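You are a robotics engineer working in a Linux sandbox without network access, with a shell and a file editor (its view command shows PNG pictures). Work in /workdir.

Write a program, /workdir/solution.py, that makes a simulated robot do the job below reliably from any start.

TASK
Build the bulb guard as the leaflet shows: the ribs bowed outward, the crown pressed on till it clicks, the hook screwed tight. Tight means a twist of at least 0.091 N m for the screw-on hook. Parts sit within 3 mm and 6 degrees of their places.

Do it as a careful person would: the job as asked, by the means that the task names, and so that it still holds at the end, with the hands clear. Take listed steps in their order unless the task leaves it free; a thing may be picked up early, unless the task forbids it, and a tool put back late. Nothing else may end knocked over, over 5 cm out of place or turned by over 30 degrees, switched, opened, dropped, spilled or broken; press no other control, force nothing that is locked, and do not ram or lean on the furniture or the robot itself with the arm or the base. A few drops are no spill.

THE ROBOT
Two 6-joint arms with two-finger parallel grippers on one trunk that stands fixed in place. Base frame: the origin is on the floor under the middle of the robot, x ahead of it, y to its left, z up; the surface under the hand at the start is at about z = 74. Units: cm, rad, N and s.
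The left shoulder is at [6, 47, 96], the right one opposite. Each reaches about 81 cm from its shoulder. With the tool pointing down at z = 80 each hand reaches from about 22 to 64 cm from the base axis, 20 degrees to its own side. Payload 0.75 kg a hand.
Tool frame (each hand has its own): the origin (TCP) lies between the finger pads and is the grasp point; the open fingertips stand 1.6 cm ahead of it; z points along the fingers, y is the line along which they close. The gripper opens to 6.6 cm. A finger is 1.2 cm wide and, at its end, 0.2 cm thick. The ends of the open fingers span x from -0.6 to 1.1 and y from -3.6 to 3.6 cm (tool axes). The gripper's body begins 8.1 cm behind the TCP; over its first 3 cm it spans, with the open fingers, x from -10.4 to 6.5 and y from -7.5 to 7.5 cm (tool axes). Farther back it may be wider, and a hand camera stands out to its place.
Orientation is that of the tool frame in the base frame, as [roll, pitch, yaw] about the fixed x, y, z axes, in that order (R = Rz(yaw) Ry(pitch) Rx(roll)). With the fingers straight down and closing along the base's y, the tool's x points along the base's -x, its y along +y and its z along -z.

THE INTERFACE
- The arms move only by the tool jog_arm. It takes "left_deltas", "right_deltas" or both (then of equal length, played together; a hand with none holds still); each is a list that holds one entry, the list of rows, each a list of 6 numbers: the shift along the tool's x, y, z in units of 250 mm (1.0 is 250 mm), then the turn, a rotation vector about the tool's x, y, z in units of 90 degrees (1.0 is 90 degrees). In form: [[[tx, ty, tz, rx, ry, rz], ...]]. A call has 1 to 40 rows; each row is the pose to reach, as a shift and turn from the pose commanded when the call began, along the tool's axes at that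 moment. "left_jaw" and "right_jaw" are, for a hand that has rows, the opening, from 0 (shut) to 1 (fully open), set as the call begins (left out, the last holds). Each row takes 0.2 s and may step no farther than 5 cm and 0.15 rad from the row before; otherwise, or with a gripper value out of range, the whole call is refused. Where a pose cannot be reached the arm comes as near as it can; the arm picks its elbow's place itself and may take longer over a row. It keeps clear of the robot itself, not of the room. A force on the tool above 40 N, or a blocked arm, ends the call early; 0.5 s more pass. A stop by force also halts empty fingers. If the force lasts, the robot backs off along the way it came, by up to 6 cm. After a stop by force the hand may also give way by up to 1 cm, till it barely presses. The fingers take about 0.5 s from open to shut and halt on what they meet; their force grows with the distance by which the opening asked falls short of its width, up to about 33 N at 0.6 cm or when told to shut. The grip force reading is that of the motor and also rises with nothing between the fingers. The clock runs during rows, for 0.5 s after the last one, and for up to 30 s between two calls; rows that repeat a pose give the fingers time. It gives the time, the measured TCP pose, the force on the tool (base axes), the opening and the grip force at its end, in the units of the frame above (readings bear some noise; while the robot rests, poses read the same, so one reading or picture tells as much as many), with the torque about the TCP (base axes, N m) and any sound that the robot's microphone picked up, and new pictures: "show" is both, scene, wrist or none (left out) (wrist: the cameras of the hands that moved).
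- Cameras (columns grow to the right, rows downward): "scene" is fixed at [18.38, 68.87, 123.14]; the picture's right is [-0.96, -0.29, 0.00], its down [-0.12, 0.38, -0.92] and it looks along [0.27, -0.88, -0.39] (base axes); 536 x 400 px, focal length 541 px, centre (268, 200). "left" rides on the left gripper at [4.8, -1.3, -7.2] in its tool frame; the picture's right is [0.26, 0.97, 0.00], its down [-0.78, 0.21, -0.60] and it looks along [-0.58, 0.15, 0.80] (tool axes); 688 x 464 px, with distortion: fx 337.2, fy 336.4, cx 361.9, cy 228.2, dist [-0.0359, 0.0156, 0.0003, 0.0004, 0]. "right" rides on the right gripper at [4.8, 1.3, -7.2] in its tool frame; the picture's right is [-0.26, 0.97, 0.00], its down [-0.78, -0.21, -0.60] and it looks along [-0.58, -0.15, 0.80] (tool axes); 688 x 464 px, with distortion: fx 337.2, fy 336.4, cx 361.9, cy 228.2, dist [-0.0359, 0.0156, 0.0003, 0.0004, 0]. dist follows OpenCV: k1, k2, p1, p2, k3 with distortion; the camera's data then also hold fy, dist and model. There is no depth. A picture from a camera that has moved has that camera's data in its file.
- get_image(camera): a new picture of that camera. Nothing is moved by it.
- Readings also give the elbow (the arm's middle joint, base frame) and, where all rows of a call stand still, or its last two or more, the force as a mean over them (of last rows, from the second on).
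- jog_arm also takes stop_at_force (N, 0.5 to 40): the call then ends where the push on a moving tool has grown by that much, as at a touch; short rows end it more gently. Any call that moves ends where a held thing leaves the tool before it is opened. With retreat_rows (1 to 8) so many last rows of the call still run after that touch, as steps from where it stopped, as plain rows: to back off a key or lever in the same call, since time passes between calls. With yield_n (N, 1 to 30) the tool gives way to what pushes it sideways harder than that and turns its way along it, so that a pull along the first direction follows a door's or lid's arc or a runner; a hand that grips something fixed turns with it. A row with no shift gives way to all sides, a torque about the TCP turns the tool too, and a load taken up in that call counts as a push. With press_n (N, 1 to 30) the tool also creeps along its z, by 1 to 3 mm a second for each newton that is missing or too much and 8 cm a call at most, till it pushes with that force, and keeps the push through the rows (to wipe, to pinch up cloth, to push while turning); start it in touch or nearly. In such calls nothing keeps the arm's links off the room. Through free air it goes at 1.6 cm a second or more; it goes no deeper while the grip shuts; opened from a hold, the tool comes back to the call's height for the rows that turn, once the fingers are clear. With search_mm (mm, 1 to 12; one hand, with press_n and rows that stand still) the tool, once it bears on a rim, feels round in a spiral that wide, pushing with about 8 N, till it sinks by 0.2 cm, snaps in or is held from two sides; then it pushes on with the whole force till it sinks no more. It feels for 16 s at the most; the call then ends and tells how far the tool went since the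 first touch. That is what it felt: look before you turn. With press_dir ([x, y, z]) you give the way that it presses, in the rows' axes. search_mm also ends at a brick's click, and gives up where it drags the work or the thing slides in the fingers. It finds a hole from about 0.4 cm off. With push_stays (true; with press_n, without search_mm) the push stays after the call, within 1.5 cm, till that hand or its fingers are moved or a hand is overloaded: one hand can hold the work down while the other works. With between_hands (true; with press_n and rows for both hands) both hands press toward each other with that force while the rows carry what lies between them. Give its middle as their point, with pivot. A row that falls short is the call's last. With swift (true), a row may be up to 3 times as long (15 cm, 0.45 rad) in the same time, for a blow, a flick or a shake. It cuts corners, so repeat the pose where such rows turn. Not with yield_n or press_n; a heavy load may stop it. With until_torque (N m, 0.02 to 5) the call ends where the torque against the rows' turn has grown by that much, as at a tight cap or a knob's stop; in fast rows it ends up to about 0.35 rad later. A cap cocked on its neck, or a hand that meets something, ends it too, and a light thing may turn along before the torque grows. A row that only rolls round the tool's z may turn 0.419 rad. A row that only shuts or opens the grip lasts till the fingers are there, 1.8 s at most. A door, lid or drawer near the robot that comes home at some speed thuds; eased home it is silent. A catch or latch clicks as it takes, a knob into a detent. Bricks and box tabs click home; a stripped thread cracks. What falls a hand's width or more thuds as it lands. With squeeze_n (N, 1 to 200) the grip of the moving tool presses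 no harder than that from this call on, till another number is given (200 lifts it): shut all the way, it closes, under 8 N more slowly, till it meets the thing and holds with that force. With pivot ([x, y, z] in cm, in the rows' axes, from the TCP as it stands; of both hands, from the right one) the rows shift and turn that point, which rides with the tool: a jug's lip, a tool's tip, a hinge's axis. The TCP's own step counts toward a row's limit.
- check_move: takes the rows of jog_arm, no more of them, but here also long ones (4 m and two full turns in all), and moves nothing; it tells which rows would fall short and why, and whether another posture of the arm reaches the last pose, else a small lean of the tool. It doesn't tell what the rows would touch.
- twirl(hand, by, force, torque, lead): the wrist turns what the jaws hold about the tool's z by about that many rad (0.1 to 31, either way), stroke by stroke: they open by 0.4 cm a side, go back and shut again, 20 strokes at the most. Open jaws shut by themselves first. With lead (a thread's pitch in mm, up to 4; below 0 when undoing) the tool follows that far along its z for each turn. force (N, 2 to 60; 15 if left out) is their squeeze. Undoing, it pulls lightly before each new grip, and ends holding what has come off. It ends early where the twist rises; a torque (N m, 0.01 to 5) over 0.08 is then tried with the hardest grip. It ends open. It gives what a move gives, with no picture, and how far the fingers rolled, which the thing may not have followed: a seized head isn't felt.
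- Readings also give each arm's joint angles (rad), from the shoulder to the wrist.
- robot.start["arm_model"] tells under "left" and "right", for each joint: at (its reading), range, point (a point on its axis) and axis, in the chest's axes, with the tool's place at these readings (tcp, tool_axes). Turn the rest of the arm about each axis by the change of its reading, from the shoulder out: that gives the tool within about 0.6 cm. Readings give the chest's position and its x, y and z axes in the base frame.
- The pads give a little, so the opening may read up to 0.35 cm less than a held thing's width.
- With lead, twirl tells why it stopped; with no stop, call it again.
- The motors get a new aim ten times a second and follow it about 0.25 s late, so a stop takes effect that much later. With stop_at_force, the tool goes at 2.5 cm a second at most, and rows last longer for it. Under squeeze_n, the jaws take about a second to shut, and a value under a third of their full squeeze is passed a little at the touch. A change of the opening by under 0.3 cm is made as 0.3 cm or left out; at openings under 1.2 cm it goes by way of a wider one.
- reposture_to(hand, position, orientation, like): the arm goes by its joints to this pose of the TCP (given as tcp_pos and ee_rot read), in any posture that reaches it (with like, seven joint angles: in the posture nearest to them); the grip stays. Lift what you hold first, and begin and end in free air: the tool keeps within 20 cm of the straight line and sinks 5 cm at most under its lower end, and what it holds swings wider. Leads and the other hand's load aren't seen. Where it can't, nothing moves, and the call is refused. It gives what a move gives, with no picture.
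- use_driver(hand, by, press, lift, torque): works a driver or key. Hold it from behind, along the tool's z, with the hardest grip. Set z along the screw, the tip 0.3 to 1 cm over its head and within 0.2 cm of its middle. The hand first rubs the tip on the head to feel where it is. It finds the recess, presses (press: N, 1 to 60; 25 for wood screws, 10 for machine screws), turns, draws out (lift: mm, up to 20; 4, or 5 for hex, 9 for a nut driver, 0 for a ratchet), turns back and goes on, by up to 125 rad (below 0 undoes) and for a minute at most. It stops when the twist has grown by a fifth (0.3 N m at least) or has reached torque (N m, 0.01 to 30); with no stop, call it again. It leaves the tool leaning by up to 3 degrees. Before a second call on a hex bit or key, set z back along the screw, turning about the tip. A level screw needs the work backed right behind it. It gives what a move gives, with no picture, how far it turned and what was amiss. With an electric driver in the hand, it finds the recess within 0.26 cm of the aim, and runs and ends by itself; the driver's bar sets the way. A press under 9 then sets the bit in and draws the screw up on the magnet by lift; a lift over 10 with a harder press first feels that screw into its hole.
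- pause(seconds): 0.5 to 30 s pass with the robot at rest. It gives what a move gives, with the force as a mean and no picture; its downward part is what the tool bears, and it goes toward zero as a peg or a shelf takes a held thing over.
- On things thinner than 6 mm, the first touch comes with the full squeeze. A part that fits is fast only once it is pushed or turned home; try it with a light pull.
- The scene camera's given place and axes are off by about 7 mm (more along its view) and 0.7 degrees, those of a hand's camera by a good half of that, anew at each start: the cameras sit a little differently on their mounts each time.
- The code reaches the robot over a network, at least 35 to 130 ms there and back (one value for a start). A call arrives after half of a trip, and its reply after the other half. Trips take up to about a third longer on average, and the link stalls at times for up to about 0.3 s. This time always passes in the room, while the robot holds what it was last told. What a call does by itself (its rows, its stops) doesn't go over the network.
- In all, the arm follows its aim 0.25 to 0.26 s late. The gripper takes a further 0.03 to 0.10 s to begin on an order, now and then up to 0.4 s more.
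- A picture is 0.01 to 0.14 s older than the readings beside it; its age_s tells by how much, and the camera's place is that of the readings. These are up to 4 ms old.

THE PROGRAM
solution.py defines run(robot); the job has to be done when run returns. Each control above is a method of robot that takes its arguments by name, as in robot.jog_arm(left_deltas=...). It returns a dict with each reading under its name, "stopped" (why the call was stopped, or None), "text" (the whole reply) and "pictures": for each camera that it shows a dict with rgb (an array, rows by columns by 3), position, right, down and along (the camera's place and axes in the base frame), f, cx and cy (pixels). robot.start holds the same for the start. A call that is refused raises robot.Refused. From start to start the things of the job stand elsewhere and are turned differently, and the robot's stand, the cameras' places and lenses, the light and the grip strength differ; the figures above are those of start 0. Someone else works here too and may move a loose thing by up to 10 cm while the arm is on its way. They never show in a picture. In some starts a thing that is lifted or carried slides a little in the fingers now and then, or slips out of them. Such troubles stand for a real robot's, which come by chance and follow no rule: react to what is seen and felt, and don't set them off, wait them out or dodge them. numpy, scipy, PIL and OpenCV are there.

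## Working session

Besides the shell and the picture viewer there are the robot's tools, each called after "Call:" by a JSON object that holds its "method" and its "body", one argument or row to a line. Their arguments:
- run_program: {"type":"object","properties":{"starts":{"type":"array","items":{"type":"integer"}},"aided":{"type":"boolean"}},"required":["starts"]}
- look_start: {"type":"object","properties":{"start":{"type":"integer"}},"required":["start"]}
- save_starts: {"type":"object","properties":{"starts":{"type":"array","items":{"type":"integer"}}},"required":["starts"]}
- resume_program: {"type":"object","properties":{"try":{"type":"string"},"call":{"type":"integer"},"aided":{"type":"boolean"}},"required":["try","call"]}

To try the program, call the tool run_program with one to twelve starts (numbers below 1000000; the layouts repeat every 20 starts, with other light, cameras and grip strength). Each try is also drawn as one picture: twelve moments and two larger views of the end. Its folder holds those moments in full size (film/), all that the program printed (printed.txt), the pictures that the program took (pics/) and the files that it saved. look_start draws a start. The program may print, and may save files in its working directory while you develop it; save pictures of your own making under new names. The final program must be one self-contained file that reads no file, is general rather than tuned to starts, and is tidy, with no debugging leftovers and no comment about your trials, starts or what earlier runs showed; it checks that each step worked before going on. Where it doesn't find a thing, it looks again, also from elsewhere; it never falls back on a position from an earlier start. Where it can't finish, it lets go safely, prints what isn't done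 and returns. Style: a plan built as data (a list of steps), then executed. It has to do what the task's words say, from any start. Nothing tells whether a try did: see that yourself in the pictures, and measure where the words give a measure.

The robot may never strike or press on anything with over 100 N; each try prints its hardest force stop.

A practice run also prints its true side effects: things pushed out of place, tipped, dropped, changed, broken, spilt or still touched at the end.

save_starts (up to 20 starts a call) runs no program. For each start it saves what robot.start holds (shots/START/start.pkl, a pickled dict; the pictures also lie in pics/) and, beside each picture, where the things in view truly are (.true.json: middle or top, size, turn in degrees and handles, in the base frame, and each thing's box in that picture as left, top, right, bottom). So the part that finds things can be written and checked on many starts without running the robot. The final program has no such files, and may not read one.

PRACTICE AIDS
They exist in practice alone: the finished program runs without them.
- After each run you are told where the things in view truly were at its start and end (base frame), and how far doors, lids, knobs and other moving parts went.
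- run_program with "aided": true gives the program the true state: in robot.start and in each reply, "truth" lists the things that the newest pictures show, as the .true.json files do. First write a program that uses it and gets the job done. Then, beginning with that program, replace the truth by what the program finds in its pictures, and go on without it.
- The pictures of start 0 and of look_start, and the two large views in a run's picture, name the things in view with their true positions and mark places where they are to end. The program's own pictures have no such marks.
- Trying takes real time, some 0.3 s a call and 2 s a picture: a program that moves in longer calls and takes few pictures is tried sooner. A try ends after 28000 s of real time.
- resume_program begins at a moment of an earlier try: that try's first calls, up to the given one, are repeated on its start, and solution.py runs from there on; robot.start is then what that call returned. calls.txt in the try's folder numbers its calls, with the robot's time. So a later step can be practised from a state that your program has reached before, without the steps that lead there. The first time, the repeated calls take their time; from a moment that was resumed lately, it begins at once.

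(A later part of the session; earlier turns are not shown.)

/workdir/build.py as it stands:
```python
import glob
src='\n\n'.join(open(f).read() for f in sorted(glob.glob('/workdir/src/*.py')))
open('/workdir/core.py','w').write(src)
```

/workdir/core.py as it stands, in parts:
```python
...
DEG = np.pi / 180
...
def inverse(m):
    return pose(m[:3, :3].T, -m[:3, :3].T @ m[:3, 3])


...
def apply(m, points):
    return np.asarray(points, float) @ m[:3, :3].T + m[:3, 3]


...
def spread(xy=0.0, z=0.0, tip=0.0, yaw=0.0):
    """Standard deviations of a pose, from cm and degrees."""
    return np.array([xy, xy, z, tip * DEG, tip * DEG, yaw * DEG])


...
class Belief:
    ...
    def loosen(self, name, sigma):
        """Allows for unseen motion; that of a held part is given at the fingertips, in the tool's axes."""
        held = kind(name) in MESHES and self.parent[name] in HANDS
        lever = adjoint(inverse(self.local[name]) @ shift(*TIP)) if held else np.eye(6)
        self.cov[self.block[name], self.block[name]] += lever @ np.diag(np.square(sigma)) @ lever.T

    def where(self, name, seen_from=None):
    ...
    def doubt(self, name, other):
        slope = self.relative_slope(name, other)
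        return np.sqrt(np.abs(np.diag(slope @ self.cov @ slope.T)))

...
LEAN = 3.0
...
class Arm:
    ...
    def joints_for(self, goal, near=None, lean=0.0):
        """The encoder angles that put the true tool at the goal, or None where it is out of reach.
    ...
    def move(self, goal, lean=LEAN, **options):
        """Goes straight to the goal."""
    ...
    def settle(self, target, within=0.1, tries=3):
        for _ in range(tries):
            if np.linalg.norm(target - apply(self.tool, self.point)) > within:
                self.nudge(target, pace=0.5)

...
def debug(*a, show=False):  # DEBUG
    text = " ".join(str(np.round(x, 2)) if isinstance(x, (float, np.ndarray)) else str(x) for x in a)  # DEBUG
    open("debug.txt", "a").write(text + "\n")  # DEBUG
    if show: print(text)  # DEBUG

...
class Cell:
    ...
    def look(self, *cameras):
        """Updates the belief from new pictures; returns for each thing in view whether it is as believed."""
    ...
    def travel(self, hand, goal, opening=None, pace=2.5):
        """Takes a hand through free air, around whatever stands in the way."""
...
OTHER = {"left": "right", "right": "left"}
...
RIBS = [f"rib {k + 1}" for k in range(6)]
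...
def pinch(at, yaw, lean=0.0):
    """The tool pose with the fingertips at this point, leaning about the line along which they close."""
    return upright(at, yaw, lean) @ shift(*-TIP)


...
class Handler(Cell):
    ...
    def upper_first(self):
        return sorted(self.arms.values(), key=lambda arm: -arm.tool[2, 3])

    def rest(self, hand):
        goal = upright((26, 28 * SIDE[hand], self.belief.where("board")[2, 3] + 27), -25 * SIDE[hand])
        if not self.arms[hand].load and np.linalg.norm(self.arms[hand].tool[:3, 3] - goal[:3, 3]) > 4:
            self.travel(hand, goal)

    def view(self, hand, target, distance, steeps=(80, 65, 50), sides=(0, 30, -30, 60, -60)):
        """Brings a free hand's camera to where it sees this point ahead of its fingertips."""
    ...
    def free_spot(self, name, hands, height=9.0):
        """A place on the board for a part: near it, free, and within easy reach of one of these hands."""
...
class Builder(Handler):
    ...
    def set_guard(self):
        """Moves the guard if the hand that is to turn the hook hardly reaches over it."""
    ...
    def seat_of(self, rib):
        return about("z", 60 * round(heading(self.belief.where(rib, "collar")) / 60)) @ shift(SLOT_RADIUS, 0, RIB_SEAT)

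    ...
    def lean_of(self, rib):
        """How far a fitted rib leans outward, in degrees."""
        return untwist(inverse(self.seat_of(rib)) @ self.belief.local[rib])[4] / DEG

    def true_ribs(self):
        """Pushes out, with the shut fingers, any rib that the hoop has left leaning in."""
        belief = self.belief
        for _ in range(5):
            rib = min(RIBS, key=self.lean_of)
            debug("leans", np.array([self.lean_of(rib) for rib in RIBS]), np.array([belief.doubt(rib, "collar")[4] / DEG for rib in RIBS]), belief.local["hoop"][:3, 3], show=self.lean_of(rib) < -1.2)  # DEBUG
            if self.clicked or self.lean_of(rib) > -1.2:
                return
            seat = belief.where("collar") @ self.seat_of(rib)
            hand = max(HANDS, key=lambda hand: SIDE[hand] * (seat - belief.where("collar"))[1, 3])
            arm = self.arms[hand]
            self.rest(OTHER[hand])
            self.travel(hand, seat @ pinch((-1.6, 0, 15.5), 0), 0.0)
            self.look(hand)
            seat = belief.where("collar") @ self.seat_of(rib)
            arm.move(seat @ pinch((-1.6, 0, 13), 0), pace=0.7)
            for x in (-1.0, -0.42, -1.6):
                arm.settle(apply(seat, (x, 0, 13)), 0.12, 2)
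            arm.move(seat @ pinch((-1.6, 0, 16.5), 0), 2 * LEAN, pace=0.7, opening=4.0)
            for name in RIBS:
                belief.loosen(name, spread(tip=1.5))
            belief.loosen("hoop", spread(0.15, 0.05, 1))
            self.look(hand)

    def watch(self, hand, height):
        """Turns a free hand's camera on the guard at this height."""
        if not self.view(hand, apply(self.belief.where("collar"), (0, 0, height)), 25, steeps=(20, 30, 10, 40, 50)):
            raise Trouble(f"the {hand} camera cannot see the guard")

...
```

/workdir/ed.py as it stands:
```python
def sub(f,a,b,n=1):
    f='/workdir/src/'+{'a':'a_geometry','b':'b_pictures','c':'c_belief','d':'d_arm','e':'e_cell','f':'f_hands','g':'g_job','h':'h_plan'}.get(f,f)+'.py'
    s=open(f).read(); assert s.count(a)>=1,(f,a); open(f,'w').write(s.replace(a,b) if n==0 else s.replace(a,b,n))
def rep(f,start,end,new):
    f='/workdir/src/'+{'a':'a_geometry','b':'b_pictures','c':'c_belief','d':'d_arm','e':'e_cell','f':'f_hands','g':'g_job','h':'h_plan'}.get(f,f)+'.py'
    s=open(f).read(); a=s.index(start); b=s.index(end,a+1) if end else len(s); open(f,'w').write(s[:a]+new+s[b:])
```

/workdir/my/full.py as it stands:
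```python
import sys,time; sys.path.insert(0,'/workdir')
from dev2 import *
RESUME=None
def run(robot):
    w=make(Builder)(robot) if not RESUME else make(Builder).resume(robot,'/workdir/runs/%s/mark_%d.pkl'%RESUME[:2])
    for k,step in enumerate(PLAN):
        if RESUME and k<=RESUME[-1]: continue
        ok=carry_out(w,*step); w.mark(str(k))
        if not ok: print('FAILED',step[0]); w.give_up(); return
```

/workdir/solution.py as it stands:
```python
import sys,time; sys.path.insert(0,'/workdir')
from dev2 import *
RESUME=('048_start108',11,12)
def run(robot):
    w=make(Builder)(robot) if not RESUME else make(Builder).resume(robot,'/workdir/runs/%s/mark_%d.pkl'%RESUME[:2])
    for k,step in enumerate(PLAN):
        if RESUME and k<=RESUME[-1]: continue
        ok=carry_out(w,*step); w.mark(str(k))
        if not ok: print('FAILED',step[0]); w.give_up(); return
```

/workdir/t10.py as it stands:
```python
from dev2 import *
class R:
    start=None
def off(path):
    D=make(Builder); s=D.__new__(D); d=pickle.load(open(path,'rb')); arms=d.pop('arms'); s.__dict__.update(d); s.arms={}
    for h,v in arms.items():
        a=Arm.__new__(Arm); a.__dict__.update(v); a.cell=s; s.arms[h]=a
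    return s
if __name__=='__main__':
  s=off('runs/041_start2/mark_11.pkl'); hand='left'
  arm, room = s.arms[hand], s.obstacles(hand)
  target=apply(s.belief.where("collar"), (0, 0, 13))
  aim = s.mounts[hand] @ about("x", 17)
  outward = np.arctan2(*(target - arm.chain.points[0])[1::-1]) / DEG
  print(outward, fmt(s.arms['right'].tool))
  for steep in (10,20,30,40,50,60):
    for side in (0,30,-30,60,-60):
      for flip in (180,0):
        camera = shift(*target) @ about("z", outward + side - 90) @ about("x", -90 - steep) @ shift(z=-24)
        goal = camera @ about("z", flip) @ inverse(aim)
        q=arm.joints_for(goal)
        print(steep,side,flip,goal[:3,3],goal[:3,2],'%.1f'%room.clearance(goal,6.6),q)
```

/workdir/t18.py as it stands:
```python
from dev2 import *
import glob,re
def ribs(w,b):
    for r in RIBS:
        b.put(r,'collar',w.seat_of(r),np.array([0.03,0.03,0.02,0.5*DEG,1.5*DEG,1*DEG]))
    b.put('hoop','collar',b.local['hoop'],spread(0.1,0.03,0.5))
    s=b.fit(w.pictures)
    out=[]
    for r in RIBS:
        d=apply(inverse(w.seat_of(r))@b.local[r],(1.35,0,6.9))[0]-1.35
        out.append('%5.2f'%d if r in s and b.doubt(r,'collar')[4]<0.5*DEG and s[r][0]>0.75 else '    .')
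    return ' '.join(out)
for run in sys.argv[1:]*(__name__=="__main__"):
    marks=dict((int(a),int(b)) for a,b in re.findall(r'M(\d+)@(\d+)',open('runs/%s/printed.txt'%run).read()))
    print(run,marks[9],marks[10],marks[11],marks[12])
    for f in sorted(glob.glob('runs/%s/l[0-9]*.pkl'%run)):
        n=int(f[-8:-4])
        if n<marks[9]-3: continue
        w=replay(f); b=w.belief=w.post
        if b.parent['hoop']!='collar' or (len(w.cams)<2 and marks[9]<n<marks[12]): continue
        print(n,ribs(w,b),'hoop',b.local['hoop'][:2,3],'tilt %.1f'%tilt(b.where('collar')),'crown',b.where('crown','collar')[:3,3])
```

```bash
cd /workdir; cut -c1-150 runs/051_start108/debug.txt; python3 t18.py 048_start108 2>&1 | head -12
```

```text
trace rib 5 None False 0.7 [0. 0. 0. 0. 0. 0.] call 616
level [ 0.    0.   -0.04  0.1   0.37 -0.  ] [-0.09  0.12] call 616
regrip [-0.29 -0.14 -0.54 -0.45 -0.61  0.  ]
twists [0.01 0.01] -0.39
trace rib 4 None True 0.96 [-0.    0.01  0.   -0.64  0.34  0.62] call 627
level [ 0.    0.   -0.02 -0.35  1.04  0.  ] [-0.09  0.12] call 627
regrip [ 0.11 -0.06  0.02 -0.91 -0.25  0.  ]
twists [-0.    0.09] -0.79
level [ 0.    0.    0.01  0.34  1.43 -0.  ] [-0.09  0.12] call 635
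regrip [ 0.04 -0.07 -0.25 -0.73 -0.41  0.  ]
twists [0.03 0.06] -0.79
level [ 0.    0.    0.03  0.66  1.65 -0.01] [-0.09  0.12] call 646
regrip [ 0.14 -0.23  0.27 -0.39 -0.51  0.  ]
twists [-0.01  0.01] -0.79
level [ 0.    0.    0.06  0.83  1.79 -0.01] [-0.09  0.12] call 655
regrip [ 0.14 -0.16 -0.06  0.28 -0.75 -0.  ]
twists [0.04 0.02] -0.8
level [ 0.    0.    0.07  0.66  1.96 -0.01] [-0.09  0.12] call 664
level [ 0.    0.   -0.    0.    0.19 -0.  ] [-0.09  0.12] call 668
regrip [ 0.31 -0.69  0.23  0.27 -0.69 -0.  ]
twists [0.04 0.04] -0.8
level [ 0.    0.    0.04  0.11  1.62 -0.  ] [-0.09  0.12] call 679
regrip [ 0.14  0.01  0.26  0.51 -1.08 -0.  ]
twists [0.04 0.03] -0.8
level [ 0.    0.    0.06 -0.12  2.1   0.  ] [-0.09  0.12] call 691
trace rib 4 None False 0.7 [0. 0. 0. 0. 0. 0.] call 695
level [ 0.    0.   -0.04 -0.25  0.27  0.  ] [-0.09  0.13] call 695
regrip [ 0.15 -0.69  0.52  0.48 -0.06 -0.  ]
twists [0.02 0.02] -0.79
trace rib 4 None True 0.9 [ 0.    0.   -0.    0.46 -0.14 -0.49] call 706
trace rib 6 None False 0.7 [0. 0. 0. 0. 0. 0.] call 706
level [ 0.    0.   -0.01 -0.24  1.    0.  ] [-0.09  0.13] call 706
regrip [-0.02 -0.04  0.21  0.25 -0.15 -0.  ]
twists [0.01 0.05] -0.79
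level [ 0.    0.   -0.03  0.02  0.74 -0.  ] [-0.09  0.13] call 715
regrip [ 0.14 -0.07  0.02  0.75 -0.13 -0.  ]
twists [0.02 0.03] -0.79
level [ 0.    0.   -0.02 -0.24  1.18  0.  ] [-0.09  0.13] call 724
regrip [ 0.26 -0.04  0.12  0.79  0.19  0.  ]
twists [ 0.02 -0.01] -0.79
twists [0.11 0.15 0.12 0.17 0.25 0.27]
strokes 10 2.32
trace collar None True 0.84 [  0.06  -0.1    0.01  -0.29  -0.38 -17.76] call 744
trace rib 5 None True 0.88 [ 0.   -0.01  0.    2.93 -2.65 -1.2 ] call 744
level [ 0.    0.    0.05 -1.33  2.51  0.03] [-0.09  0.13] call 744
level [ 0.    0.   -0.08 -0.09 -0.02 -0.  ] [-0.09  0.13] call 748
inspect {'board': 1.0, 'holders': 0.83, 'rib 1': 0.93, 'rib 2': 0.86, 'rib 3': 0.97, 'rib 5': 1.0, 'rib 6': 0.92, 'collar': 0.89, 'hoop': 0.95, 'hook'
inspect {'board': 0.98, 'holders': 0.88, 'rib 1': 1.0, 'rib 2': 1.0, 'rib 3': 0.97, 'rib 4': 1.0, 'rib 5': 0.95, 'rib 6': 0.97, 'collar': 0.94, 'hoop'
048_start108 474 541 607 713
473  0.16  0.02 -0.04 -0.32     . -0.03 hoop [-0.1   0.12] tilt 0.0 crown [-9.06 24.42 -0.  ]
503  0.13  0.02 -0.01     .  0.10  0.01 hoop [-0.09  0.11] tilt 0.0 crown [-0.07 -0.06 15.57]
507     .  0.02  0.19     .  0.11  0.02 hoop [-0.09  0.11] tilt 0.0 crown [-0.03  0.04 14.88]
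515     . -0.00     . -0.26  0.12  0.01 hoop [-0.09  0.12] tilt 0.0 crown [-0.17 -0.04 13.99]
523     .  0.00 -0.02 -0.25  0.11  0.00 hoop [-0.09  0.11] tilt 0.0 crown [ 0.16  0.03 14.06]
532     .  0.02     . -0.25 -0.00 -0.00 hoop [-0.09  0.12] tilt 0.0 crown [-0.11 -0.01 13.17]
571     .  0.03 -0.04 -0.04     .     . hoop [-0.07  0.1 ] tilt 0.0 crown [-0.02  0.01 13.07]
575     .  0.02     .     .     .     . hoop [-0.08  0.11] tilt 0.0 crown [-0.03  0.01 13.07]
579  0.02     .     .     .     .     . hoop [-0.16  0.09] tilt 0.1 crown [-0.03  0.02 13.07]
586  0.01 -0.03     .     .     .     . hoop [-0.16  0.09] tilt 0.5 crown [-0.03  0.02 13.07]
594  0.01 -0.02     .     .     .     . hoop [-0.17  0.1 ] tilt 0.2 crown [-0.03  0.02 13.07]
```

```bash
cd /workdir && cat > t22.py <<'E'
from t10 import *
import time
class Stop(Exception): pass
for st in (101,110,111):
    s=off('runs/048_start%d/mark_10.pkl'%st); b=s.belief; s.steadier=None
    def park(name): 
        spot=s.free_spot(name,HANDS); print('park',name,(inverse(b.where('board'))@spot)[:2,3]); b.local[name]=inverse(b.where('board'))@spot
    s.park=park; s.rest=lambda h:None
    def close_on(hand,name,grip): print('grip',hand,fmt(grip),'site',s.site[:2,3],'from',b.local['collar'][:2,3]); raise Stop()
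    s.close_on=close_on; t=time.time()
    try: s.set_guard()
    except Stop: print(time.time()-t)
for st in range(100,112):
    s=off('runs/048_start%d/mark_9.pkl'%st); b=s.belief
    print(st,np.array([s.lean_of(r) for r in RIBS]),np.array([b.doubt(r,'collar')[4]/DEG for r in RIBS]),b.local['hoop'][:3,3])
    out=[]
    for rib in RIBS:
        seat=b.where('collar')@s.seat_of(rib); hand=max(HANDS, key=lambda hand: SIDE[hand] * (seat - b.where("collar"))[1, 3])
        out.append([s.arms[hand].joints_for(seat@pinch((x,0,z),0),lean=l) is not None for x,z,l in((-1.6,15.5,LEAN),(-.42,13,LEAN),(-1.6,16.5,2*LEAN))])
    print('   ',np.array(out).astype(int).tolist())
E
python3 t22.py
```

```text
park hook [ -1.8 -15.3]
grip right [0.11 -0.06 16.28 | 44.6 166.4 -3.1] site [-11.4   -2.25] from [-11.62   0.64]
4.562225103378296
park hook [  1.2 -14.3]
grip right [-0.00 -0.12 16.28 | 123.1 123.1 -8.6] site [-11.4   -4.75] from [-11.72  -1.09]
4.65418004989624
100 [ 0.47 -0.02  0.31  0.84  1.09  0.89] [0.18 0.19 0.28 0.22 0.3  1.36] [-0.04 -0.07  7.03]
    [[1, 1, 1], [1, 1, 1], [1, 1, 1], [1, 1, 1], [1, 1, 1], [1, 1, 1]]
101 [0.64 0.08 0.7  1.2  0.8  0.11] [0.23 0.16 1.5  0.35 0.22 0.18] [-0.06 -0.06  7.01]
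    [[1, 1, 1], [1, 1, 1], [1, 1, 1], [1, 1, 1], [1, 1, 1], [1, 1, 1]]
102 [0.5  0.46 0.48 0.61 0.7  0.52] [0.2  0.16 0.2  0.3  1.3  0.28] [0.03 0.03 7.  ]
    [[1, 1, 1], [1, 1, 1], [1, 1, 1], [1, 1, 1], [1, 1, 1], [1, 1, 1]]
103 [0.5  0.51 0.63 0.33 0.53 0.41] [0.2  0.17 0.2  0.3  1.01 0.25] [-0.01  0.02  7.  ]
    [[1, 1, 1], [1, 1, 1], [1, 1, 1], [1, 1, 1], [1, 1, 1], [1, 1, 1]]
104 [0.46 0.5  0.67 0.54 0.68 0.76] [0.19 0.19 0.3  0.22 0.32 1.34] [ 0.02 -0.01  7.04]
    [[1, 1, 1], [1, 1, 1], [1, 1, 1], [1, 1, 1], [1, 1, 1], [1, 1, 1]]
105 [0.35 0.72 1.01 0.02 0.39 0.51] [0.2  0.16 0.2  0.3  0.97 0.27] [-0.04  0.01  7.01]
    [[1, 1, 1], [1, 1, 1], [1, 1, 1], [1, 1, 1], [1, 1, 1], [1, 1, 1]]
106 [ 1.21  1.89  0.88  0.03  0.57 -0.33] [0.21 0.16 0.19 0.3  1.37 0.27] [-0.11 -0.1   7.  ]
    [[1, 1, 1], [1, 1, 1], [1, 1, 1], [1, 1, 1], [1, 1, 1], [1, 1, 1]]
107 [0.63 0.64 0.43 0.71 0.94 0.45] [0.22 0.16 0.18 0.3  1.35 0.26] [ 0.02 -0.05  6.97]
    [[1, 1, 1], [1, 1, 1], [1, 1, 1], [1, 1, 1], [1, 1, 1], [1, 1, 1]]
108 [ 1.36  0.31 -0.31 -2.55  0.81 -0.25] [0.21 0.16 0.21 0.27 1.37 0.27] [-0.1   0.11  7.02]
    [[1, 1, 1], [1, 1, 1], [1, 1, 1], [1, 1, 1], [1, 1, 1], [1, 1, 1]]
109 [0.87 0.67 0.7  0.84 0.4  0.11] [0.21 0.16 1.5  0.39 0.22 0.18] [ 0.02 -0.02  6.99]
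    [[1, 1, 1], [1, 1, 1], [1, 1, 1], [1, 1, 1], [1, 1, 1], [1, 1, 1]]
110 [-0.04  1.19  0.7  -0.05 -0.35  0.56] [0.23 0.16 1.5  0.33 0.22 0.18] [ 0.04 -0.01  6.94]
    [[1, 1, 1], [1, 1, 1], [1, 1, 1], [1, 1, 1], [1, 1, 1], [1, 1, 1]]
111 [-1.6   0.98 -0.89  1.57  0.45 -1.55] [0.19 0.16 0.2  0.31 1.17 0.23] [-0.24  0.07  7.03]
    [[1, 1, 1], [1, 1, 1], [1, 1, 1], [1, 1, 1], [1, 1, 1], [1, 1, 1]]
```

```bash
cd /workdir && cat > e3.py <<'E'
from ed import *
rep('g','    def true_ribs(self):','    def watch(','''    def true_ribs(self):
        """Pushes out, with the shut fingers, any rib that the hoop has left leaning in."""
        belief, arm = self.belief, self.upper_first()[-1]
        for _ in range(5):
            self.view(arm.hand, apply(belief.where("collar"), (0, 0, 10)), 21, steeps=(75, 65, 55, 45))
            self.look(arm.hand)
            rib = min(RIBS, key=self.lean_of)
            debug("leans", np.array([self.lean_of(rib) for rib in RIBS]), np.array([belief.doubt(rib, "collar")[4] / DEG for rib in RIBS]), belief.local["hoop"][:3, 3], show=self.lean_of(rib) < -1.2 or _)  # DEBUG
            if self.lean_of(rib) > -1.2:
                return
            seat = belief.where("collar") @ self.seat_of(rib)
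            arm = self.arms["left" if seat[1, 3] > belief.where("collar")[1, 3] else "right"]
            self.rest(OTHER[arm.hand])
            self.travel(arm.hand, seat @ pinch((-1.6, 0, 15.5), 0), 0.0)
            self.look(arm.hand)
            seat = belief.where("collar") @ self.seat_of(rib)
            arm.move(seat @ pinch((-1.6, 0, 13), 0), pace=0.7)
            for x in (-1.0, -0.42, -1.6):
                arm.settle(apply(seat, (x, 0, 13)), 0.12, 2)
            arm.move(seat @ pinch((-1.6, 0, 16), 0), 2 * LEAN, pace=0.7)
            for name in RIBS:
                belief.loosen(name, spread(tip=1.5))
            belief.loosen("hoop", spread(0.15, 0.05, 1))

''')
E
PYTHONPATH=/workdir python3 e3.py && python3 build.py && cp my/full.py solution.py && cat > tr.py <<'E'
import sys,re,glob,numpy as np
# end truth of a run, from the text kept in its folder
for d in sorted(glob.glob('/workdir/runs/%s*'%sys.argv[1])):
    print(d, sorted(f.split('/')[-1] for f in glob.glob(d+'/*') if not re.search(r'/(o|l)\d|mark_',f))); break
E
python3 tr.py 051
```

```text
/workdir/runs/051_start108 ['calls.txt', 'debug.txt', 'film', 'film.png', 'looks.txt', 'pics', 'printed.txt', 'solution.py']
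```

Call:
{"method": "run_program", "body": {
  "starts": [114,117,121,130,112,113,115,116,118,119]
}}

```text
start 114: the program ran to its end; ended at 1548 s after 802 calls; force stops 0; side effects: none; picture: runs/052_start114/film.png
truly, at the start (base frame, cm): guard collar middle [49.5, 1.5, 76.9], turned -88.0 degrees; holder bush middle [41.5, 14.2, 77.3], turned -88.0 degrees; curved guard rib middle [44.4, 21.8, 82.9], turned 2.0 degrees; curved guard rib middle [44.2, 28.0, 82.9], turned 2.0 degrees; curved guard rib middle [44.0, 34.2, 82.9], turned 2.0 degrees; curved guard rib middle [45.0, -19.2, 82.9], turned 2.0 degrees; curved guard rib middle [45.3, -25.4, 82.9], turned 2.0 degrees; curved guard rib middle [45.5, -31.6, 82.9], turned 2.0 degrees; guard hoop middle [56.3, 20.7, 76.8], turned -88.0 degrees; guard crown middle [58.7, -15.2, 77.7], turned -88.0 degrees; screw-on hook middle [43.0, -11.3, 78.9], turned -88.0 degrees; bulb guard jig board middle [49.5, 1.5, 75.6], turned -88.0 degrees
truly, at the end (base frame, cm): guard collar middle [38.5, -2.7, 76.9], turned -99.0 degrees; holder bush middle [38.4, -2.7, 77.7], turned 80.0 degrees; curved guard rib middle [42.6, -1.2, 83.2], turned 21.0 degrees; curved guard rib middle [39.2, 1.6, 83.2], turned 81.0 degrees; curved guard rib middle [35.1, 0.0, 83.2], turned 142.0 degrees; curved guard rib middle [41.9, -5.4, 83.2], turned -38.0 degrees; curved guard rib middle [37.9, -7.0, 83.2], turned -99.0 degrees; curved guard rib middle [34.4, -4.3, 83.2], turned -159.0 degrees; guard hoop middle [38.5, -2.7, 83.8], turned -92.0 degrees; guard crown middle [38.5, -2.7, 90.8], turned -69.0 degrees; screw-on hook middle [38.6, -2.7, 94.3], turned -3.0 degrees
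M0@18 trace hook right True 0.83 [ -0.     0.    -0.05   0.1   -0.06 -18.34] call 41
M1@82 M2@116 M3@161 M4@199 M5@275 M6@324 M7@386 M8@436 M9@478 M10@482    call 525 jog_arm None {'heard': 'snap'}
M11@534 found hook board [  6.24 -26.25   0.  ] 0.0 view 0
pull 1 0.73 3.05 3.06
M12@638    call 761 jog_arm stopped in row 15 (right hand): the torque grew by the amount asked; c=m {}
twists [0.16 0.22 0.18 0.23]
strokes 10 2.46
M13@768 M14@791 M15@802

start 117: the program ran to its end; ended at 1567 s after 813 calls; force stops 0; side effects: none; picture: runs/052_start117/film.png
truly, at the start (base frame, cm): guard collar middle [48.6, -5.7, 76.9], turned -88.0 degrees; holder bush middle [40.7, 7.1, 77.3], turned -88.0 degrees; curved guard rib middle [43.7, 14.7, 82.9], turned 2.0 degrees; curved guard rib middle [43.4, 20.9, 82.9], turned 2.0 degrees; curved guard rib middle [43.2, 27.1, 82.9], turned 2.0 degrees; curved guard rib middle [44.0, -26.3, 82.9], turned 2.0 degrees; curved guard rib middle [44.2, -32.5, 82.9], turned 2.0 degrees; curved guard rib middle [44.4, -38.7, 82.9], turned 2.0 degrees; guard hoop middle [55.5, 13.6, 76.8], turned -88.0 degrees; guard crown middle [57.7, -22.4, 77.7], turned -88.0 degrees; screw-on hook middle [42.0, -18.4, 78.9], turned -88.0 degrees; bulb guard jig board middle [48.6, -5.7, 75.6], turned -88.0 degrees
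truly, at the end (base frame, cm): guard collar middle [37.3, -1.7, 76.9], turned -159.0 degrees; holder bush middle [37.4, -1.7, 77.7], turned -157.0 degrees; curved guard rib middle [41.4, -0.1, 83.2], turned 21.0 degrees; curved guard rib middle [37.9, 2.6, 83.2], turned 82.0 degrees; curved guard rib middle [33.9, 1.0, 83.2], turned 143.0 degrees; curved guard rib middle [40.7, -4.4, 83.2], turned -39.0 degrees; curved guard rib middle [36.7, -6.0, 83.2], turned -98.0 degrees; curved guard rib middle [33.3, -3.3, 83.2], turned -157.0 degrees; guard hoop middle [37.3, -1.7, 83.8], turned -96.0 degrees; guard crown middle [37.3, -1.7, 90.8], turned -72.0 degrees; screw-on hook middle [37.3, -1.7, 94.3], turned -164.0 degrees; bulb guard jig board middle [48.6, -5.7, 75.6], turned -88.0 degrees
M0@18 M1@44 M2@78 M3@124 M4@162 M5@219 trace rib 4 right True 0.96 [-0.6  -0.41 -0.13 -1.98  2.89  0.76] call 254
trace rib 4 right True 1.0 [-0.36  0.23 -0.01  1.14  1.76  0.33] call 282
trace rib 4 right True 1.0 [ 0.06 -0.19 -0.   -0.89 -0.2   0.01] call 350
M6@359 M7@398 M8@456 lower the hoop over the ribs: the hoop is not where it was
found hoop board [ 2.32 11.17  0.  ] 0.0 view 0
M9@507 M10@511 trace crown right True 0.97 [-0.01  0.   -0.55  0.11 -0.14  0.31] call 532
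   call 558 jog_arm None {'heard': 'snap'}
M11@564 found hook board [ -7.02 -12.54   0.  ] 0.0 view 0
pull 0 0.45 2.95 2.97
M12@665    call 785 jog_arm stopped in row 15 (right hand): the torque grew by the amount asked; c=m {}
twists [0.14 0.19 0.18 0.19 0.27]
strokes 10 2.35
M13@793 M14@807 M15@813

start 121: the program ran to its end; ended at 1466 s after 767 calls; force stops 0; side effects: none; picture: runs/052_start121/film.png
truly, at the start (base frame, cm): guard collar middle [49.2, -0.9, 76.9], turned -90.0 degrees; holder bush middle [41.6, 12.0, 77.3], turned -90.0 degrees; curved guard rib middle [44.8, 19.5, 82.9], turned 0.0 degrees; curved guard rib middle [44.8, 25.7, 82.9], turned 0.0 degrees; curved guard rib middle [44.7, 31.9, 82.9], turned 0.0 degrees; curved guard rib middle [44.0, -21.5, 82.9], turned 0.0 degrees; curved guard rib middle [44.1, -27.7, 82.9], turned 0.0 degrees; curved guard rib middle [44.1, -33.9, 82.9], turned 0.0 degrees; guard hoop middle [56.6, 18.1, 76.8], turned -90.0 degrees; guard crown middle [57.8, -17.9, 77.7], turned -90.0 degrees; screw-on hook middle [42.3, -13.5, 78.9], turned -90.0 degrees; bulb guard jig board middle [49.2, -0.9, 75.6], turned -90.0 degrees
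truly, at the end (base frame, cm): guard collar middle [38.0, -2.8, 76.9], turned -106.0 degrees; holder bush middle [38.0, -2.7, 77.7], turned -106.0 degrees; curved guard rib middle [42.2, -1.7, 83.2], turned 14.0 degrees; curved guard rib middle [39.3, 1.4, 83.2], turned 74.0 degrees; curved guard rib middle [35.0, 0.4, 83.2], turned 134.0 degrees; curved guard rib middle [41.0, -5.9, 83.2], turned -47.0 degrees; curved guard rib middle [36.8, -6.9, 83.2], turned -106.0 degrees; curved guard rib middle [33.8, -3.9, 83.2], turned -166.0 degrees; guard hoop middle [38.1, -2.8, 83.8], turned -159.0 degrees; guard crown middle [38.0, -2.8, 90.8], turned -77.0 degrees; screw-on hook middle [38.0, -2.7, 94.3], turned 102.0 degrees
M0@18 trace collar right True 0.96 [ 0.14  0.02 -0.63 -0.31 -5.42 -1.19] call 39
M1@49 M2@90 M3@138 M4@195 M5@259 M6@302 M7@345 M8@399 M9@445 M10@449    call 495 jog_arm None {'heard': 'snap'}
M11@501 found hook board [ -1.81 -15.32   0.  ] 0.0 view 0
trace hook right True 0.89 [-0.04  0.01  0.1   1.05  0.45 21.85] call 613
pull 0 0.63 3.14 3.13
M12@622 twists [0.11 0.08 0.17 0.15 0.2  0.23 0.24]
strokes 11 2.35
M13@746 M14@761 M15@767

start 130: the program ran to its end; ended at 1391 s after 657 calls; force stops 0; side effects: none; picture: runs/052_start130/film.png
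truly, at the start (base frame, cm): guard collar middle [49.7, 1.3, 76.9], turned -90.0 degrees; holder bush middle [42.2, 14.3, 77.3], turned -90.0 degrees; curved guard rib middle [45.4, 21.8, 82.9], turned 0.0 degrees; curved guard rib middle [45.4, 28.0, 82.9], turned 0.0 degrees; curved guard rib middle [45.5, 34.2, 82.9], turned 0.0 degrees; curved guard rib middle [44.3, -19.2, 82.9], turned 0.0 degrees; curved guard rib middle [44.3, -25.4, 82.9], turned 0.0 degrees; curved guard rib middle [44.3, -31.6, 82.9], turned 0.0 degrees; guard hoop middle [57.2, 20.3, 76.8], turned -90.0 degrees; guard crown middle [58.1, -15.7, 77.7], turned -90.0 degrees; screw-on hook middle [42.6, -11.2, 78.9], turned -90.0 degrees; bulb guard jig board middle [49.7, 1.3, 75.6], turned -90.0 degrees
truly, at the end (base frame, cm): guard collar middle [38.3, -3.7, 77.2], turned -89.0 degrees; holder bush middle [38.3, -3.7, 78.1], turned 91.0 degrees; curved guard rib middle [41.8, -0.8, 83.4], turned 33.0 degrees; curved guard rib middle [38.1, 1.2, 83.1], turned 91.0 degrees; curved guard rib middle [34.4, -0.9, 83.2], turned 147.0 degrees; curved guard rib middle [42.0, -5.1, 83.8], turned -26.0 degrees; curved guard rib middle [38.2, -7.4, 83.9], turned -90.0 degrees; curved guard rib middle [34.3, -5.3, 83.6], turned -150.0 degrees; guard hoop middle [38.1, -3.0, 84.1], turned -86.0 degrees; guard crown middle [37.9, -2.5, 91.1], turned -60.0 degrees; screw-on hook middle [39.6, -9.2, 77.0], turned -156.0 degrees
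M0@18 M1@49 M2@82 M3@135 M4@182 M5@255 M6@313 M7@354 M8@396 M9@435 M10@439    call 482 jog_arm None {'heard': 'snap'}
M11@488 trace collar right True 0.97 [ 0.07 -0.41  0.01 -1.62 -0.28 -0.45] call 514
start the hook on the crown's stud: the collar is not where it was let go
found collar board [-11.63  -5.36   0.25] 6.61 view 0
found hook board [ 16.67 -20.62   0.  ] 0.0 view 0
start the hook on the crown's stud: the right hand did not get the hook (opening 0.0 cm)
found hook board [ 16.69 -20.61   0.  ] 0.0 view 0
start the hook on the crown's stud: the right hand did not get the hook (opening 0.0 cm)
found hook board [ 16.42 -20.4    0.48] 5.7 view 0
start the hook on the crown's stud: the right hand did not get the hook (opening 0.0 cm)
found hook board [ 15.19 -20.57   1.96] 103.01 view 0
start the hook on the crown's stud: no hand has a grip on the hook
found hook board [ 16.7  -20.82   0.  ] 0.0 view 0
start the hook on the crown's stud: the right hand did not get the hook (opening 0.0 cm)
M12@648 FAILED start the hook on the crown's stud

start 112: the program ran to its end; ended at 1416 s after 744 calls; force stops 0; side effects: none; picture: runs/052_start112/film.png
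truly, at the start (base frame, cm): guard collar middle [47.6, 8.6, 76.9], turned -90.0 degrees; holder bush middle [40.2, 21.6, 77.3], turned -90.0 degrees; curved guard rib middle [43.4, 29.1, 82.9], turned 0.0 degrees; curved guard rib middle [43.4, 35.3, 82.9], turned 0.0 degrees; curved guard rib middle [43.5, 41.5, 82.9], turned 0.0 degrees; curved guard rib middle [42.2, -11.9, 82.9], turned 0.0 degrees; curved guard rib middle [42.1, -18.1, 82.9], turned 0.0 degrees; curved guard rib middle [42.1, -24.3, 82.9], turned 0.0 degrees; guard hoop middle [55.2, 27.5, 76.8], turned -90.0 degrees; guard crown middle [56.0, -8.5, 77.7], turned -90.0 degrees; screw-on hook middle [40.5, -3.9, 78.9], turned -90.0 degrees; bulb guard jig board middle [47.6, 8.6, 75.6], turned -90.0 degrees
truly, at the end (base frame, cm): guard collar middle [36.1, -0.2, 76.9], turned -103.0 degrees; holder bush middle [36.0, -0.2, 77.7], turned -133.0 degrees; curved guard rib middle [40.3, 1.0, 83.2], turned 16.0 degrees; curved guard rib middle [37.1, 4.0, 83.2], turned 77.0 degrees; curved guard rib middle [32.9, 2.7, 83.2], turned 138.0 degrees; curved guard rib middle [39.2, -3.3, 83.2], turned -44.0 degrees; curved guard rib middle [35.1, -4.5, 83.2], turned -103.0 degrees; curved guard rib middle [31.9, -1.5, 83.2], turned -162.0 degrees; guard hoop middle [36.1, -0.3, 83.8], turned -168.0 degrees; guard crown middle [36.1, -0.2, 90.8], turned -74.0 degrees; screw-on hook middle [36.1, -0.2, 94.3], turned -11.0 degrees; bulb guard jig board middle [47.6, 8.6, 75.6], turned -90.0 degrees
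M0@18 M1@78 M2@115 M3@158 M4@218 M5@273 M6@328 M7@385 M8@424 M9@468 M10@472    call 514 jog_arm None {'heard': 'snap'}
M11@520 found hook board [  5.93 -26.35   0.  ] 0.0 view 0
pull 0 0.69 3.05 3.07
M12@594    call 715 jog_arm stopped in row 13 (right hand): the torque grew by the amount asked; c=m {}
twists [0.1  0.11 0.19 0.24 0.22 0.23]
strokes 10 2.3
M13@724 M14@738 M15@744

start 113: the program ran to its end; ended at 1538 s after 749 calls; force stops 0; side effects: none; picture: runs/052_start113/film.png
truly, at the start (base frame, cm): guard collar middle [43.8, -3.8, 76.9], turned -90.0 degrees; holder bush middle [36.3, 9.2, 77.3], turned -90.0 degrees; curved guard rib middle [39.5, 16.7, 82.9], turned 0.0 degrees; curved guard rib middle [39.5, 22.9, 82.9], turned 0.0 degrees; curved guard rib middle [39.5, 29.1, 82.9], turned 0.0 degrees; curved guard rib middle [38.4, -24.3, 82.9], turned 0.0 degrees; curved guard rib middle [38.4, -30.5, 82.9], turned 0.0 degrees; curved guard rib middle [38.4, -36.7, 82.9], turned 0.0 degrees; guard hoop middle [51.3, 15.2, 76.8], turned -90.0 degrees; guard crown middle [52.2, -20.8, 77.7], turned -90.0 degrees; screw-on hook middle [36.7, -16.3, 78.9], turned -90.0 degrees; bulb guard jig board middle [43.8, -3.8, 75.6], turned -90.0 degrees
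truly, at the end (base frame, cm): guard collar middle [35.0, -0.2, 76.9], turned -50.0 degrees; holder bush middle [35.0, -0.1, 77.7], turned -111.0 degrees; curved guard rib middle [39.3, 0.6, 83.2], turned 10.0 degrees; curved guard rib middle [36.5, 3.9, 83.2], turned 70.0 degrees; curved guard rib middle [32.3, 3.2, 83.2], turned 130.0 degrees; curved guard rib middle [37.8, -3.5, 83.2], turned -50.0 degrees; curved guard rib middle [33.5, -4.3, 83.2], turned -111.0 degrees; curved guard rib middle [30.7, -0.9, 83.2], turned -170.0 degrees; guard hoop middle [35.0, -0.2, 83.8], turned -177.0 degrees; guard crown middle [35.0, -0.2, 90.8], turned -110.0 degrees; screw-on hook middle [35.0, -0.2, 94.3], turned -168.0 degrees; bulb guard jig board middle [43.8, -3.8, 75.6], turned -90.0 degrees
M0@18 trace collar right False 0.7 [0. 0. 0. 0. 0. 0.] call 34
stand the collar within reach of both hands: the collar has shifted in the fingers
trace collar right False 0.7 [0. 0. 0. 0. 0. 0.] call 37
found collar board [-7.5   2.87  0.  ] 0.0 view 0
M1@71 M2@114 M3@169 M4@208 trace rib 3 left True 0.94 [-0.01 -0.09 -0.34 -0.44  0.13 -0.08] call 250
M5@255 M6@317 M7@380 M8@423 trace hoop left True 0.89 [ 0.09 -0.07 -0.08 -0.42  0.21 -1.01] call 447
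M9@465 M10@469    call 524 jog_arm None {'heard': 'snap'}
M11@530 found hook board [ -7.01 -12.51   0.  ] 0.0 view 0
pull 1 0.56 3.04 3.04
M12@596    call 711 jog_arm stopped in row 17 (right hand): the torque grew by the amount asked; c=m {}
twists [0.16 0.14 0.14 0.19 0.26]
strokes 10 2.3
M13@719 M14@738 M15@749

start 115: the program ran to its end; ended at 1032 s after 554 calls; force stops 0; side effects: guard crown is still touched; picture: runs/052_start115/film.png
truly, at the start (base frame, cm): guard collar middle [44.6, -9.1, 76.9], turned -89.0 degrees; holder bush middle [36.7, 3.8, 77.3], turned -89.0 degrees; curved guard rib middle [39.8, 11.3, 82.9], turned 1.0 degrees; curved guard rib middle [39.6, 17.5, 82.9], turned 1.0 degrees; curved guard rib middle [39.5, 23.7, 82.9], turned 1.0 degrees; curved guard rib middle [39.8, -29.7, 82.9], turned 1.0 degrees; curved guard rib middle [39.9, -35.9, 82.9], turned 1.0 degrees; curved guard rib middle [40.1, -42.1, 82.9], turned 1.0 degrees; guard hoop middle [51.6, 10.1, 76.8], turned -89.0 degrees; guard crown middle [53.5, -25.8, 77.7], turned -89.0 degrees; screw-on hook middle [37.9, -21.8, 78.9], turned -89.0 degrees; bulb guard jig board middle [44.6, -9.1, 75.6], turned -89.0 degrees; bulb guard leaflet middle [74.2, -10.6, 87.3], turned -90.0 degrees
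truly, at the end (base frame, cm): guard collar middle [33.5, -3.1, 76.9], turned -89.0 degrees; holder bush middle [33.6, -3.1, 77.7], turned 1.0 degrees; curved guard rib middle [37.4, -0.9, 83.2], turned 31.0 degrees; curved guard rib middle [33.5, 1.2, 83.2], turned 91.0 degrees; curved guard rib middle [29.8, -1.1, 83.2], turned 154.0 degrees; curved guard rib middle [37.4, -5.3, 83.2], turned -29.0 degrees; curved guard rib middle [33.6, -7.5, 83.2], turned -89.0 degrees; curved guard rib middle [29.9, -5.4, 83.2], turned -148.0 degrees; guard hoop middle [33.7, -3.1, 83.8], turned -153.0 degrees; guard crown middle [33.7, -3.2, 90.7], turned -89.0 degrees; screw-on hook middle [37.9, -21.8, 78.9], turned -89.0 degrees; bulb guard jig board middle [44.6, -9.1, 75.6], turned -89.0 degrees; bulb guard leaflet middle [74.2, -10.6, 87.3], turned -90.0 degrees
ing moved
press the crown on till it clicks: row 1 steps farther than a row can; nothing moved
Traceback (most recent call last):
  File "/workdir/core.py", line 2024, in carry_out
    builder.recover()
    ~~~~~~~~~~~~~~~^^
  File "/workdir/core.py", line 1279, in recover
    self.back_off(arm)
    ~~~~~~~~~~~~~^^^^^
  File "/workdir/core.py", line 1836, in back_off
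    super().back_off(arm)
    ~~~~~~~~~~~~~~~~^^^^^
  File "/workdir/core.py", line 1259, in back_off
    arm.grip(0.0)
    ~~~~~~~~^^^^^
  File "/workdir/core.py", line 852, in grip
    self.send([self.angles + self.sag] * rows, opening)
    ~~~~~~~~~^^^^^^^^^^^^^^^^^^^^^^^^^^^^^^^^^^^^^^^^^^
  File "/workdir/core.py", line 792, in send
    reply = self.cell.call("jog_arm", **options)
  File "/workdir/dev2.py", line 11, in call
    r=base.call(s,control,**a)
  File "/workdir/core.py", line 990, in call
    reply = getattr(self.robot, control)(**arguments)
Refused: row 1 steps farther than a row can; nothing moved
press the crown on till it clicks: row 1 steps farther than a row can; nothing moved
Traceback (most recent call last):
  File "/workdir/core.py", line 2024, in carry_out
    builder.recover()
    ~~~~~~~~~~~~~~~^^
  File "/workdir/core.py", line 1279, in recover
    self.back_off(arm)
    ~~~~~~~~~~~~~^^^^^
  File "/workdir/core.py", line 1836, in back_off
    super().back_off(arm)
    ~~~~~~~~~~~~~~~~^^^^^
  File "/workdir/core.py", line 1259, in back_off
    arm.grip(0.0)
    ~~~~~~~~^^^^^
  File "/workdir/core.py", line 852, in grip
    self.send([self.angles + self.sag] * rows, opening)
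    ~~~~~~~~~^^^^^^^^^^^^^^^^^^^^^^^^^^^^^^^^^^^^^^^^^^
  File "/workdir/core.py", line 792, in send
    reply = self.cell.call("jog_arm", **options)
  File "/workdir/dev2.py", line 11, in call
    r=base.call(s,control,**a)
  File "/workdir/core.py", line 990, in call
    reply = getattr(self.robot, control)(**arguments)
Refused: row 1 steps farther than a row can; nothing moved
M11@550 FAILED press the crown on till it clicks
the right hand could not be taken clear: row 1 steps farther than a row can; nothing moved

start 116: the program ran to its end; ended at 1654 s after 794 calls; force stops 0; side effects: none; picture: runs/052_start116/film.png
truly, at the start (base frame, cm): guard collar middle [42.7, -4.1, 76.9], turned -90.0 degrees; holder bush middle [35.2, 8.9, 77.3], turned -90.0 degrees; curved guard rib middle [38.4, 16.4, 82.9], turned 0.0 degrees; curved guard rib middle [38.5, 22.6, 82.9], turned 0.0 degrees; curved guard rib middle [38.5, 28.8, 82.9], turned 0.0 degrees; curved guard rib middle [37.3, -24.6, 82.9], turned 0.0 degrees; curved guard rib middle [37.3, -30.8, 82.9], turned 0.0 degrees; curved guard rib middle [37.3, -37.0, 82.9], turned 0.0 degrees; guard hoop middle [50.2, 14.9, 76.8], turned -90.0 degrees; guard crown middle [51.1, -21.1, 77.7], turned -90.0 degrees; screw-on hook middle [35.6, -16.6, 78.9], turned -90.0 degrees; bulb guard jig board middle [42.7, -4.1, 75.6], turned -90.0 degrees; bulb guard leaflet middle [71.7, 5.8, 87.3], turned -89.0 degrees
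truly, at the end (base frame, cm): guard collar middle [36.6, 2.2, 76.9], turned -106.0 degrees; holder bush middle [36.6, 2.2, 77.7], turned -106.0 degrees; curved guard rib middle [40.8, 3.2, 83.2], turned 13.0 degrees; curved guard rib middle [37.8, 6.4, 83.2], turned 75.0 degrees; curved guard rib middle [33.5, 5.3, 83.2], turned 138.0 degrees; curved guard rib middle [39.6, -1.0, 83.2], turned -49.0 degrees; curved guard rib middle [35.3, -2.0, 83.2], turned -107.0 degrees; curved guard rib middle [32.4, 1.2, 83.2], turned -166.0 degrees; guard hoop middle [36.6, 2.2, 83.8], turned -158.0 degrees; guard crown middle [36.6, 2.2, 90.8], turned -106.0 degrees; screw-on hook middle [36.6, 2.2, 94.3], turned -155.0 degrees; bulb guard jig board middle [42.7, -4.1, 75.6], turned -90.0 degrees
M0@18 M1@53 M2@89 M3@167 M4@206 M5@273 M6@331 M7@390 M8@446 M9@482 M10@486    call 534 jog_arm None {'heard': 'snap'}
M11@542 found hook board [16.81 24.29 -0.22] 6.65 view 0
start the hook on the crown's stud: no hand has a grip on the hook
found hook board [16.66  6.2   0.  ] 0.0 view 2
start the hook on the crown's stud: no hand has a grip on the hook
found hook board [ 14.15 -38.06  -0.8 ] 7.43 view 0
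start the hook on the crown's stud: the hook is not where it was
found hook board [ -6.4  -11.99   0.  ] 0.0 view 0
found hook board [ -6.42 -11.96   0.  ] 0.0 view 0
trace hook right True 0.95 [-0.03  0.01  0.1   1.13  1.32 20.42] call 629
pull 0 0.65 3.12 3.12
M12@639    call 765 jog_arm stopped in row 15 (right hand): the torque grew by the amount asked; c=m {}
twists [0.12 0.16 0.17 0.23 0.22]
strokes 10 2.36
M13@773 M14@788 M15@794

start 118: the program ran to its end; ended at 1104 s after 533 calls; force stops 0; side effects: none; picture: runs/052_start118/film.png
truly, at the start (base frame, cm): guard collar middle [43.4, 0.6, 76.9], turned -89.0 degrees; holder bush middle [35.7, 13.5, 77.3], turned -89.0 degrees; curved guard rib middle [38.8, 21.0, 82.9], turned 1.0 degrees; curved guard rib middle [38.7, 27.2, 82.9], turned 1.0 degrees; curved guard rib middle [38.6, 33.4, 82.9], turned 1.0 degrees; curved guard rib middle [38.4, -20.0, 82.9], turned 1.0 degrees; curved guard rib middle [38.5, -26.2, 82.9], turned 1.0 degrees; curved guard rib middle [38.6, -32.4, 82.9], turned 1.0 degrees; guard hoop middle [50.6, 19.7, 76.8], turned -89.0 degrees; guard crown middle [52.1, -16.3, 77.7], turned -89.0 degrees; screw-on hook middle [36.6, -12.1, 78.9], turned -89.0 degrees; bulb guard jig board middle [43.4, 0.6, 75.6], turned -89.0 degrees
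truly, at the end (base frame, cm): guard collar middle [35.4, -0.1, 76.9], turned -156.0 degrees; holder bush middle [35.4, -0.2, 77.7], turned -96.0 degrees; curved guard rib middle [39.3, 1.7, 83.2], turned 25.0 degrees; curved guard rib middle [35.8, 4.2, 83.2], turned 86.0 degrees; curved guard rib middle [31.9, 2.5, 83.2], turned 143.0 degrees; curved guard rib middle [38.9, -2.7, 83.2], turned -36.0 degrees; curved guard rib middle [34.9, -4.4, 83.2], turned -96.0 degrees; curved guard rib middle [31.4, -1.9, 83.2], turned -155.0 degrees; guard hoop middle [35.3, -0.1, 83.8], turned -160.0 degrees; guard crown middle [35.4, -0.1, 90.8], turned -95.0 degrees; screw-on hook middle [36.6, -12.1, 78.9], turned -89.0 degrees; bulb guard jig board middle [43.4, 0.6, 75.6], turned -89.0 degrees
M0@18 M1@48 M2@85 M3@145 M4@187 M5@246 M6@291 M7@343 M8@395 M9@433 M10@437    call 485 jog_arm None {'heard': 'snap'}
M11@491 found hook board [16.76 24.28  0.  ] 0.0 view 0
start the hook on the crown's stud: the hook is not where it was
found hook board [16.74 24.22  0.  ] 0.0 view 0
found hook board [16.45 23.7   0.2 ] 8.85 view 0
start the hook on the crown's stud: no hand has a grip on the hook
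found hook board [16.53 23.69  0.1 ] 8.32 view 0
start the hook on the crown's stud: no hand has a grip on the hook
found hook board [16.61 23.66  0.03] 6.2 view 0
start the hook on the crown's stud: no hand has a grip on the hook
found hook board [16.71 25.17  1.45] 104.33 view 0
start the hook on the crown's stud: no hand has a grip on the hook
found hook board [16.74 23.83  0.04] 1.79 view 0
start the hook on the crown's stud: no hand has a grip on the hook
M12@528 FAILED start the hook on the crown's stud

start 119: the program ran to its end; ended at 1770 s after 824 calls; force stops 0; side effects: none; picture: runs/052_start119/film.png
truly, at the start (base frame, cm): guard collar middle [42.4, -2.9, 76.9], turned -91.0 degrees; holder bush middle [35.1, 10.3, 77.3], turned -91.0 degrees; curved guard rib middle [38.5, 17.7, 82.9], turned -1.0 degrees; curved guard rib middle [38.6, 23.9, 82.9], turned -1.0 degrees; curved guard rib middle [38.7, 30.1, 82.9], turned -1.0 degrees; curved guard rib middle [36.7, -23.3, 82.9], turned -1.0 degrees; curved guard rib middle [36.6, -29.5, 82.9], turned -1.0 degrees; curved guard rib middle [36.5, -35.7, 82.9], turned -1.0 degrees; guard hoop middle [50.2, 16.0, 76.8], turned -91.0 degrees; guard crown middle [50.6, -20.0, 77.7], turned -91.0 degrees; screw-on hook middle [35.2, -15.3, 78.9], turned -91.0 degrees; bulb guard jig board middle [42.4, -2.9, 75.6], turned -91.0 degrees; bulb guard leaflet middle [75.1, 4.3, 87.3], turned -101.0 degrees
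truly, at the end (base frame, cm): guard collar middle [36.9, -0.9, 76.9], turned -102.0 degrees; holder bush middle [36.9, -0.8, 77.7], turned -102.0 degrees; curved guard rib middle [41.1, 0.4, 83.2], turned 18.0 degrees; curved guard rib middle [37.8, 3.4, 83.2], turned 78.0 degrees; curved guard rib middle [34.0, 1.9, 83.3], turned 137.0 degrees; curved guard rib middle [40.1, -3.7, 83.2], turned -43.0 degrees; curved guard rib middle [35.9, -5.1, 83.2], turned -102.0 degrees; curved guard rib middle [32.7, -2.1, 83.2], turned -162.0 degrees; guard hoop middle [36.8, -0.8, 83.8], turned -171.0 degrees; guard crown middle [36.9, -0.9, 90.8], turned -41.0 degrees; screw-on hook middle [36.8, -0.9, 94.3], turned -160.0 degrees; bulb guard jig board middle [42.4, -2.9, 75.6], turned -91.0 degrees
M0@18 M1@52 M2@91 M3@132 M4@199 M5@257 M6@310 M7@359 M8@400 M9@437 leans [ 0.3   1.97 -1.94 -1.03 -0.89  0.66] [0.18 0.15 0.23 0.24 0.24 0.18] [ 0.17 -0.08  7.02]
leans [-0.25  2.09 -1.01 -2.08 -1.14  1.31] [0.19 0.17 0.22 0.25 0.22 0.18] [ 0.29 -0.08  7.03]
leans [-0.16  1.6  -1.81 -1.38 -0.71  1.47] [0.22 0.22 0.18 0.19 0.17 0.16] [ 0.25 -0.06  7.  ]
leans [-0.72  1.98 -0.65 -2.46 -1.09  1.74] [0.18 0.17 0.21 0.26 0.22 0.17] [ 0.34 -0.04  7.03]
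leans [ 0.24  1.72 -2.1  -0.95 -0.72  1.11] [0.22 0.21 0.18 0.2  0.16 0.16] [ 0.22 -0.1   7.01]
M10@514 trace crown right True 0.99 [-0.07  0.05  0.04  1.67  1.49  0.63] call 571
   call 588 jog_arm None {'heard': 'snap'}
M11@594 found hook board [ -7.   -12.51   0.  ] 0.0 view 0
pull 1 0.47 3.07 3.07
M12@658    call 782 jog_arm stopped in row 16 (right hand): the torque grew by the amount asked; c=m {}
twists [0.16 0.15 0.19 0.13 0.26]
strokes 10 2.3
M13@790 M14@813 M15@824
```

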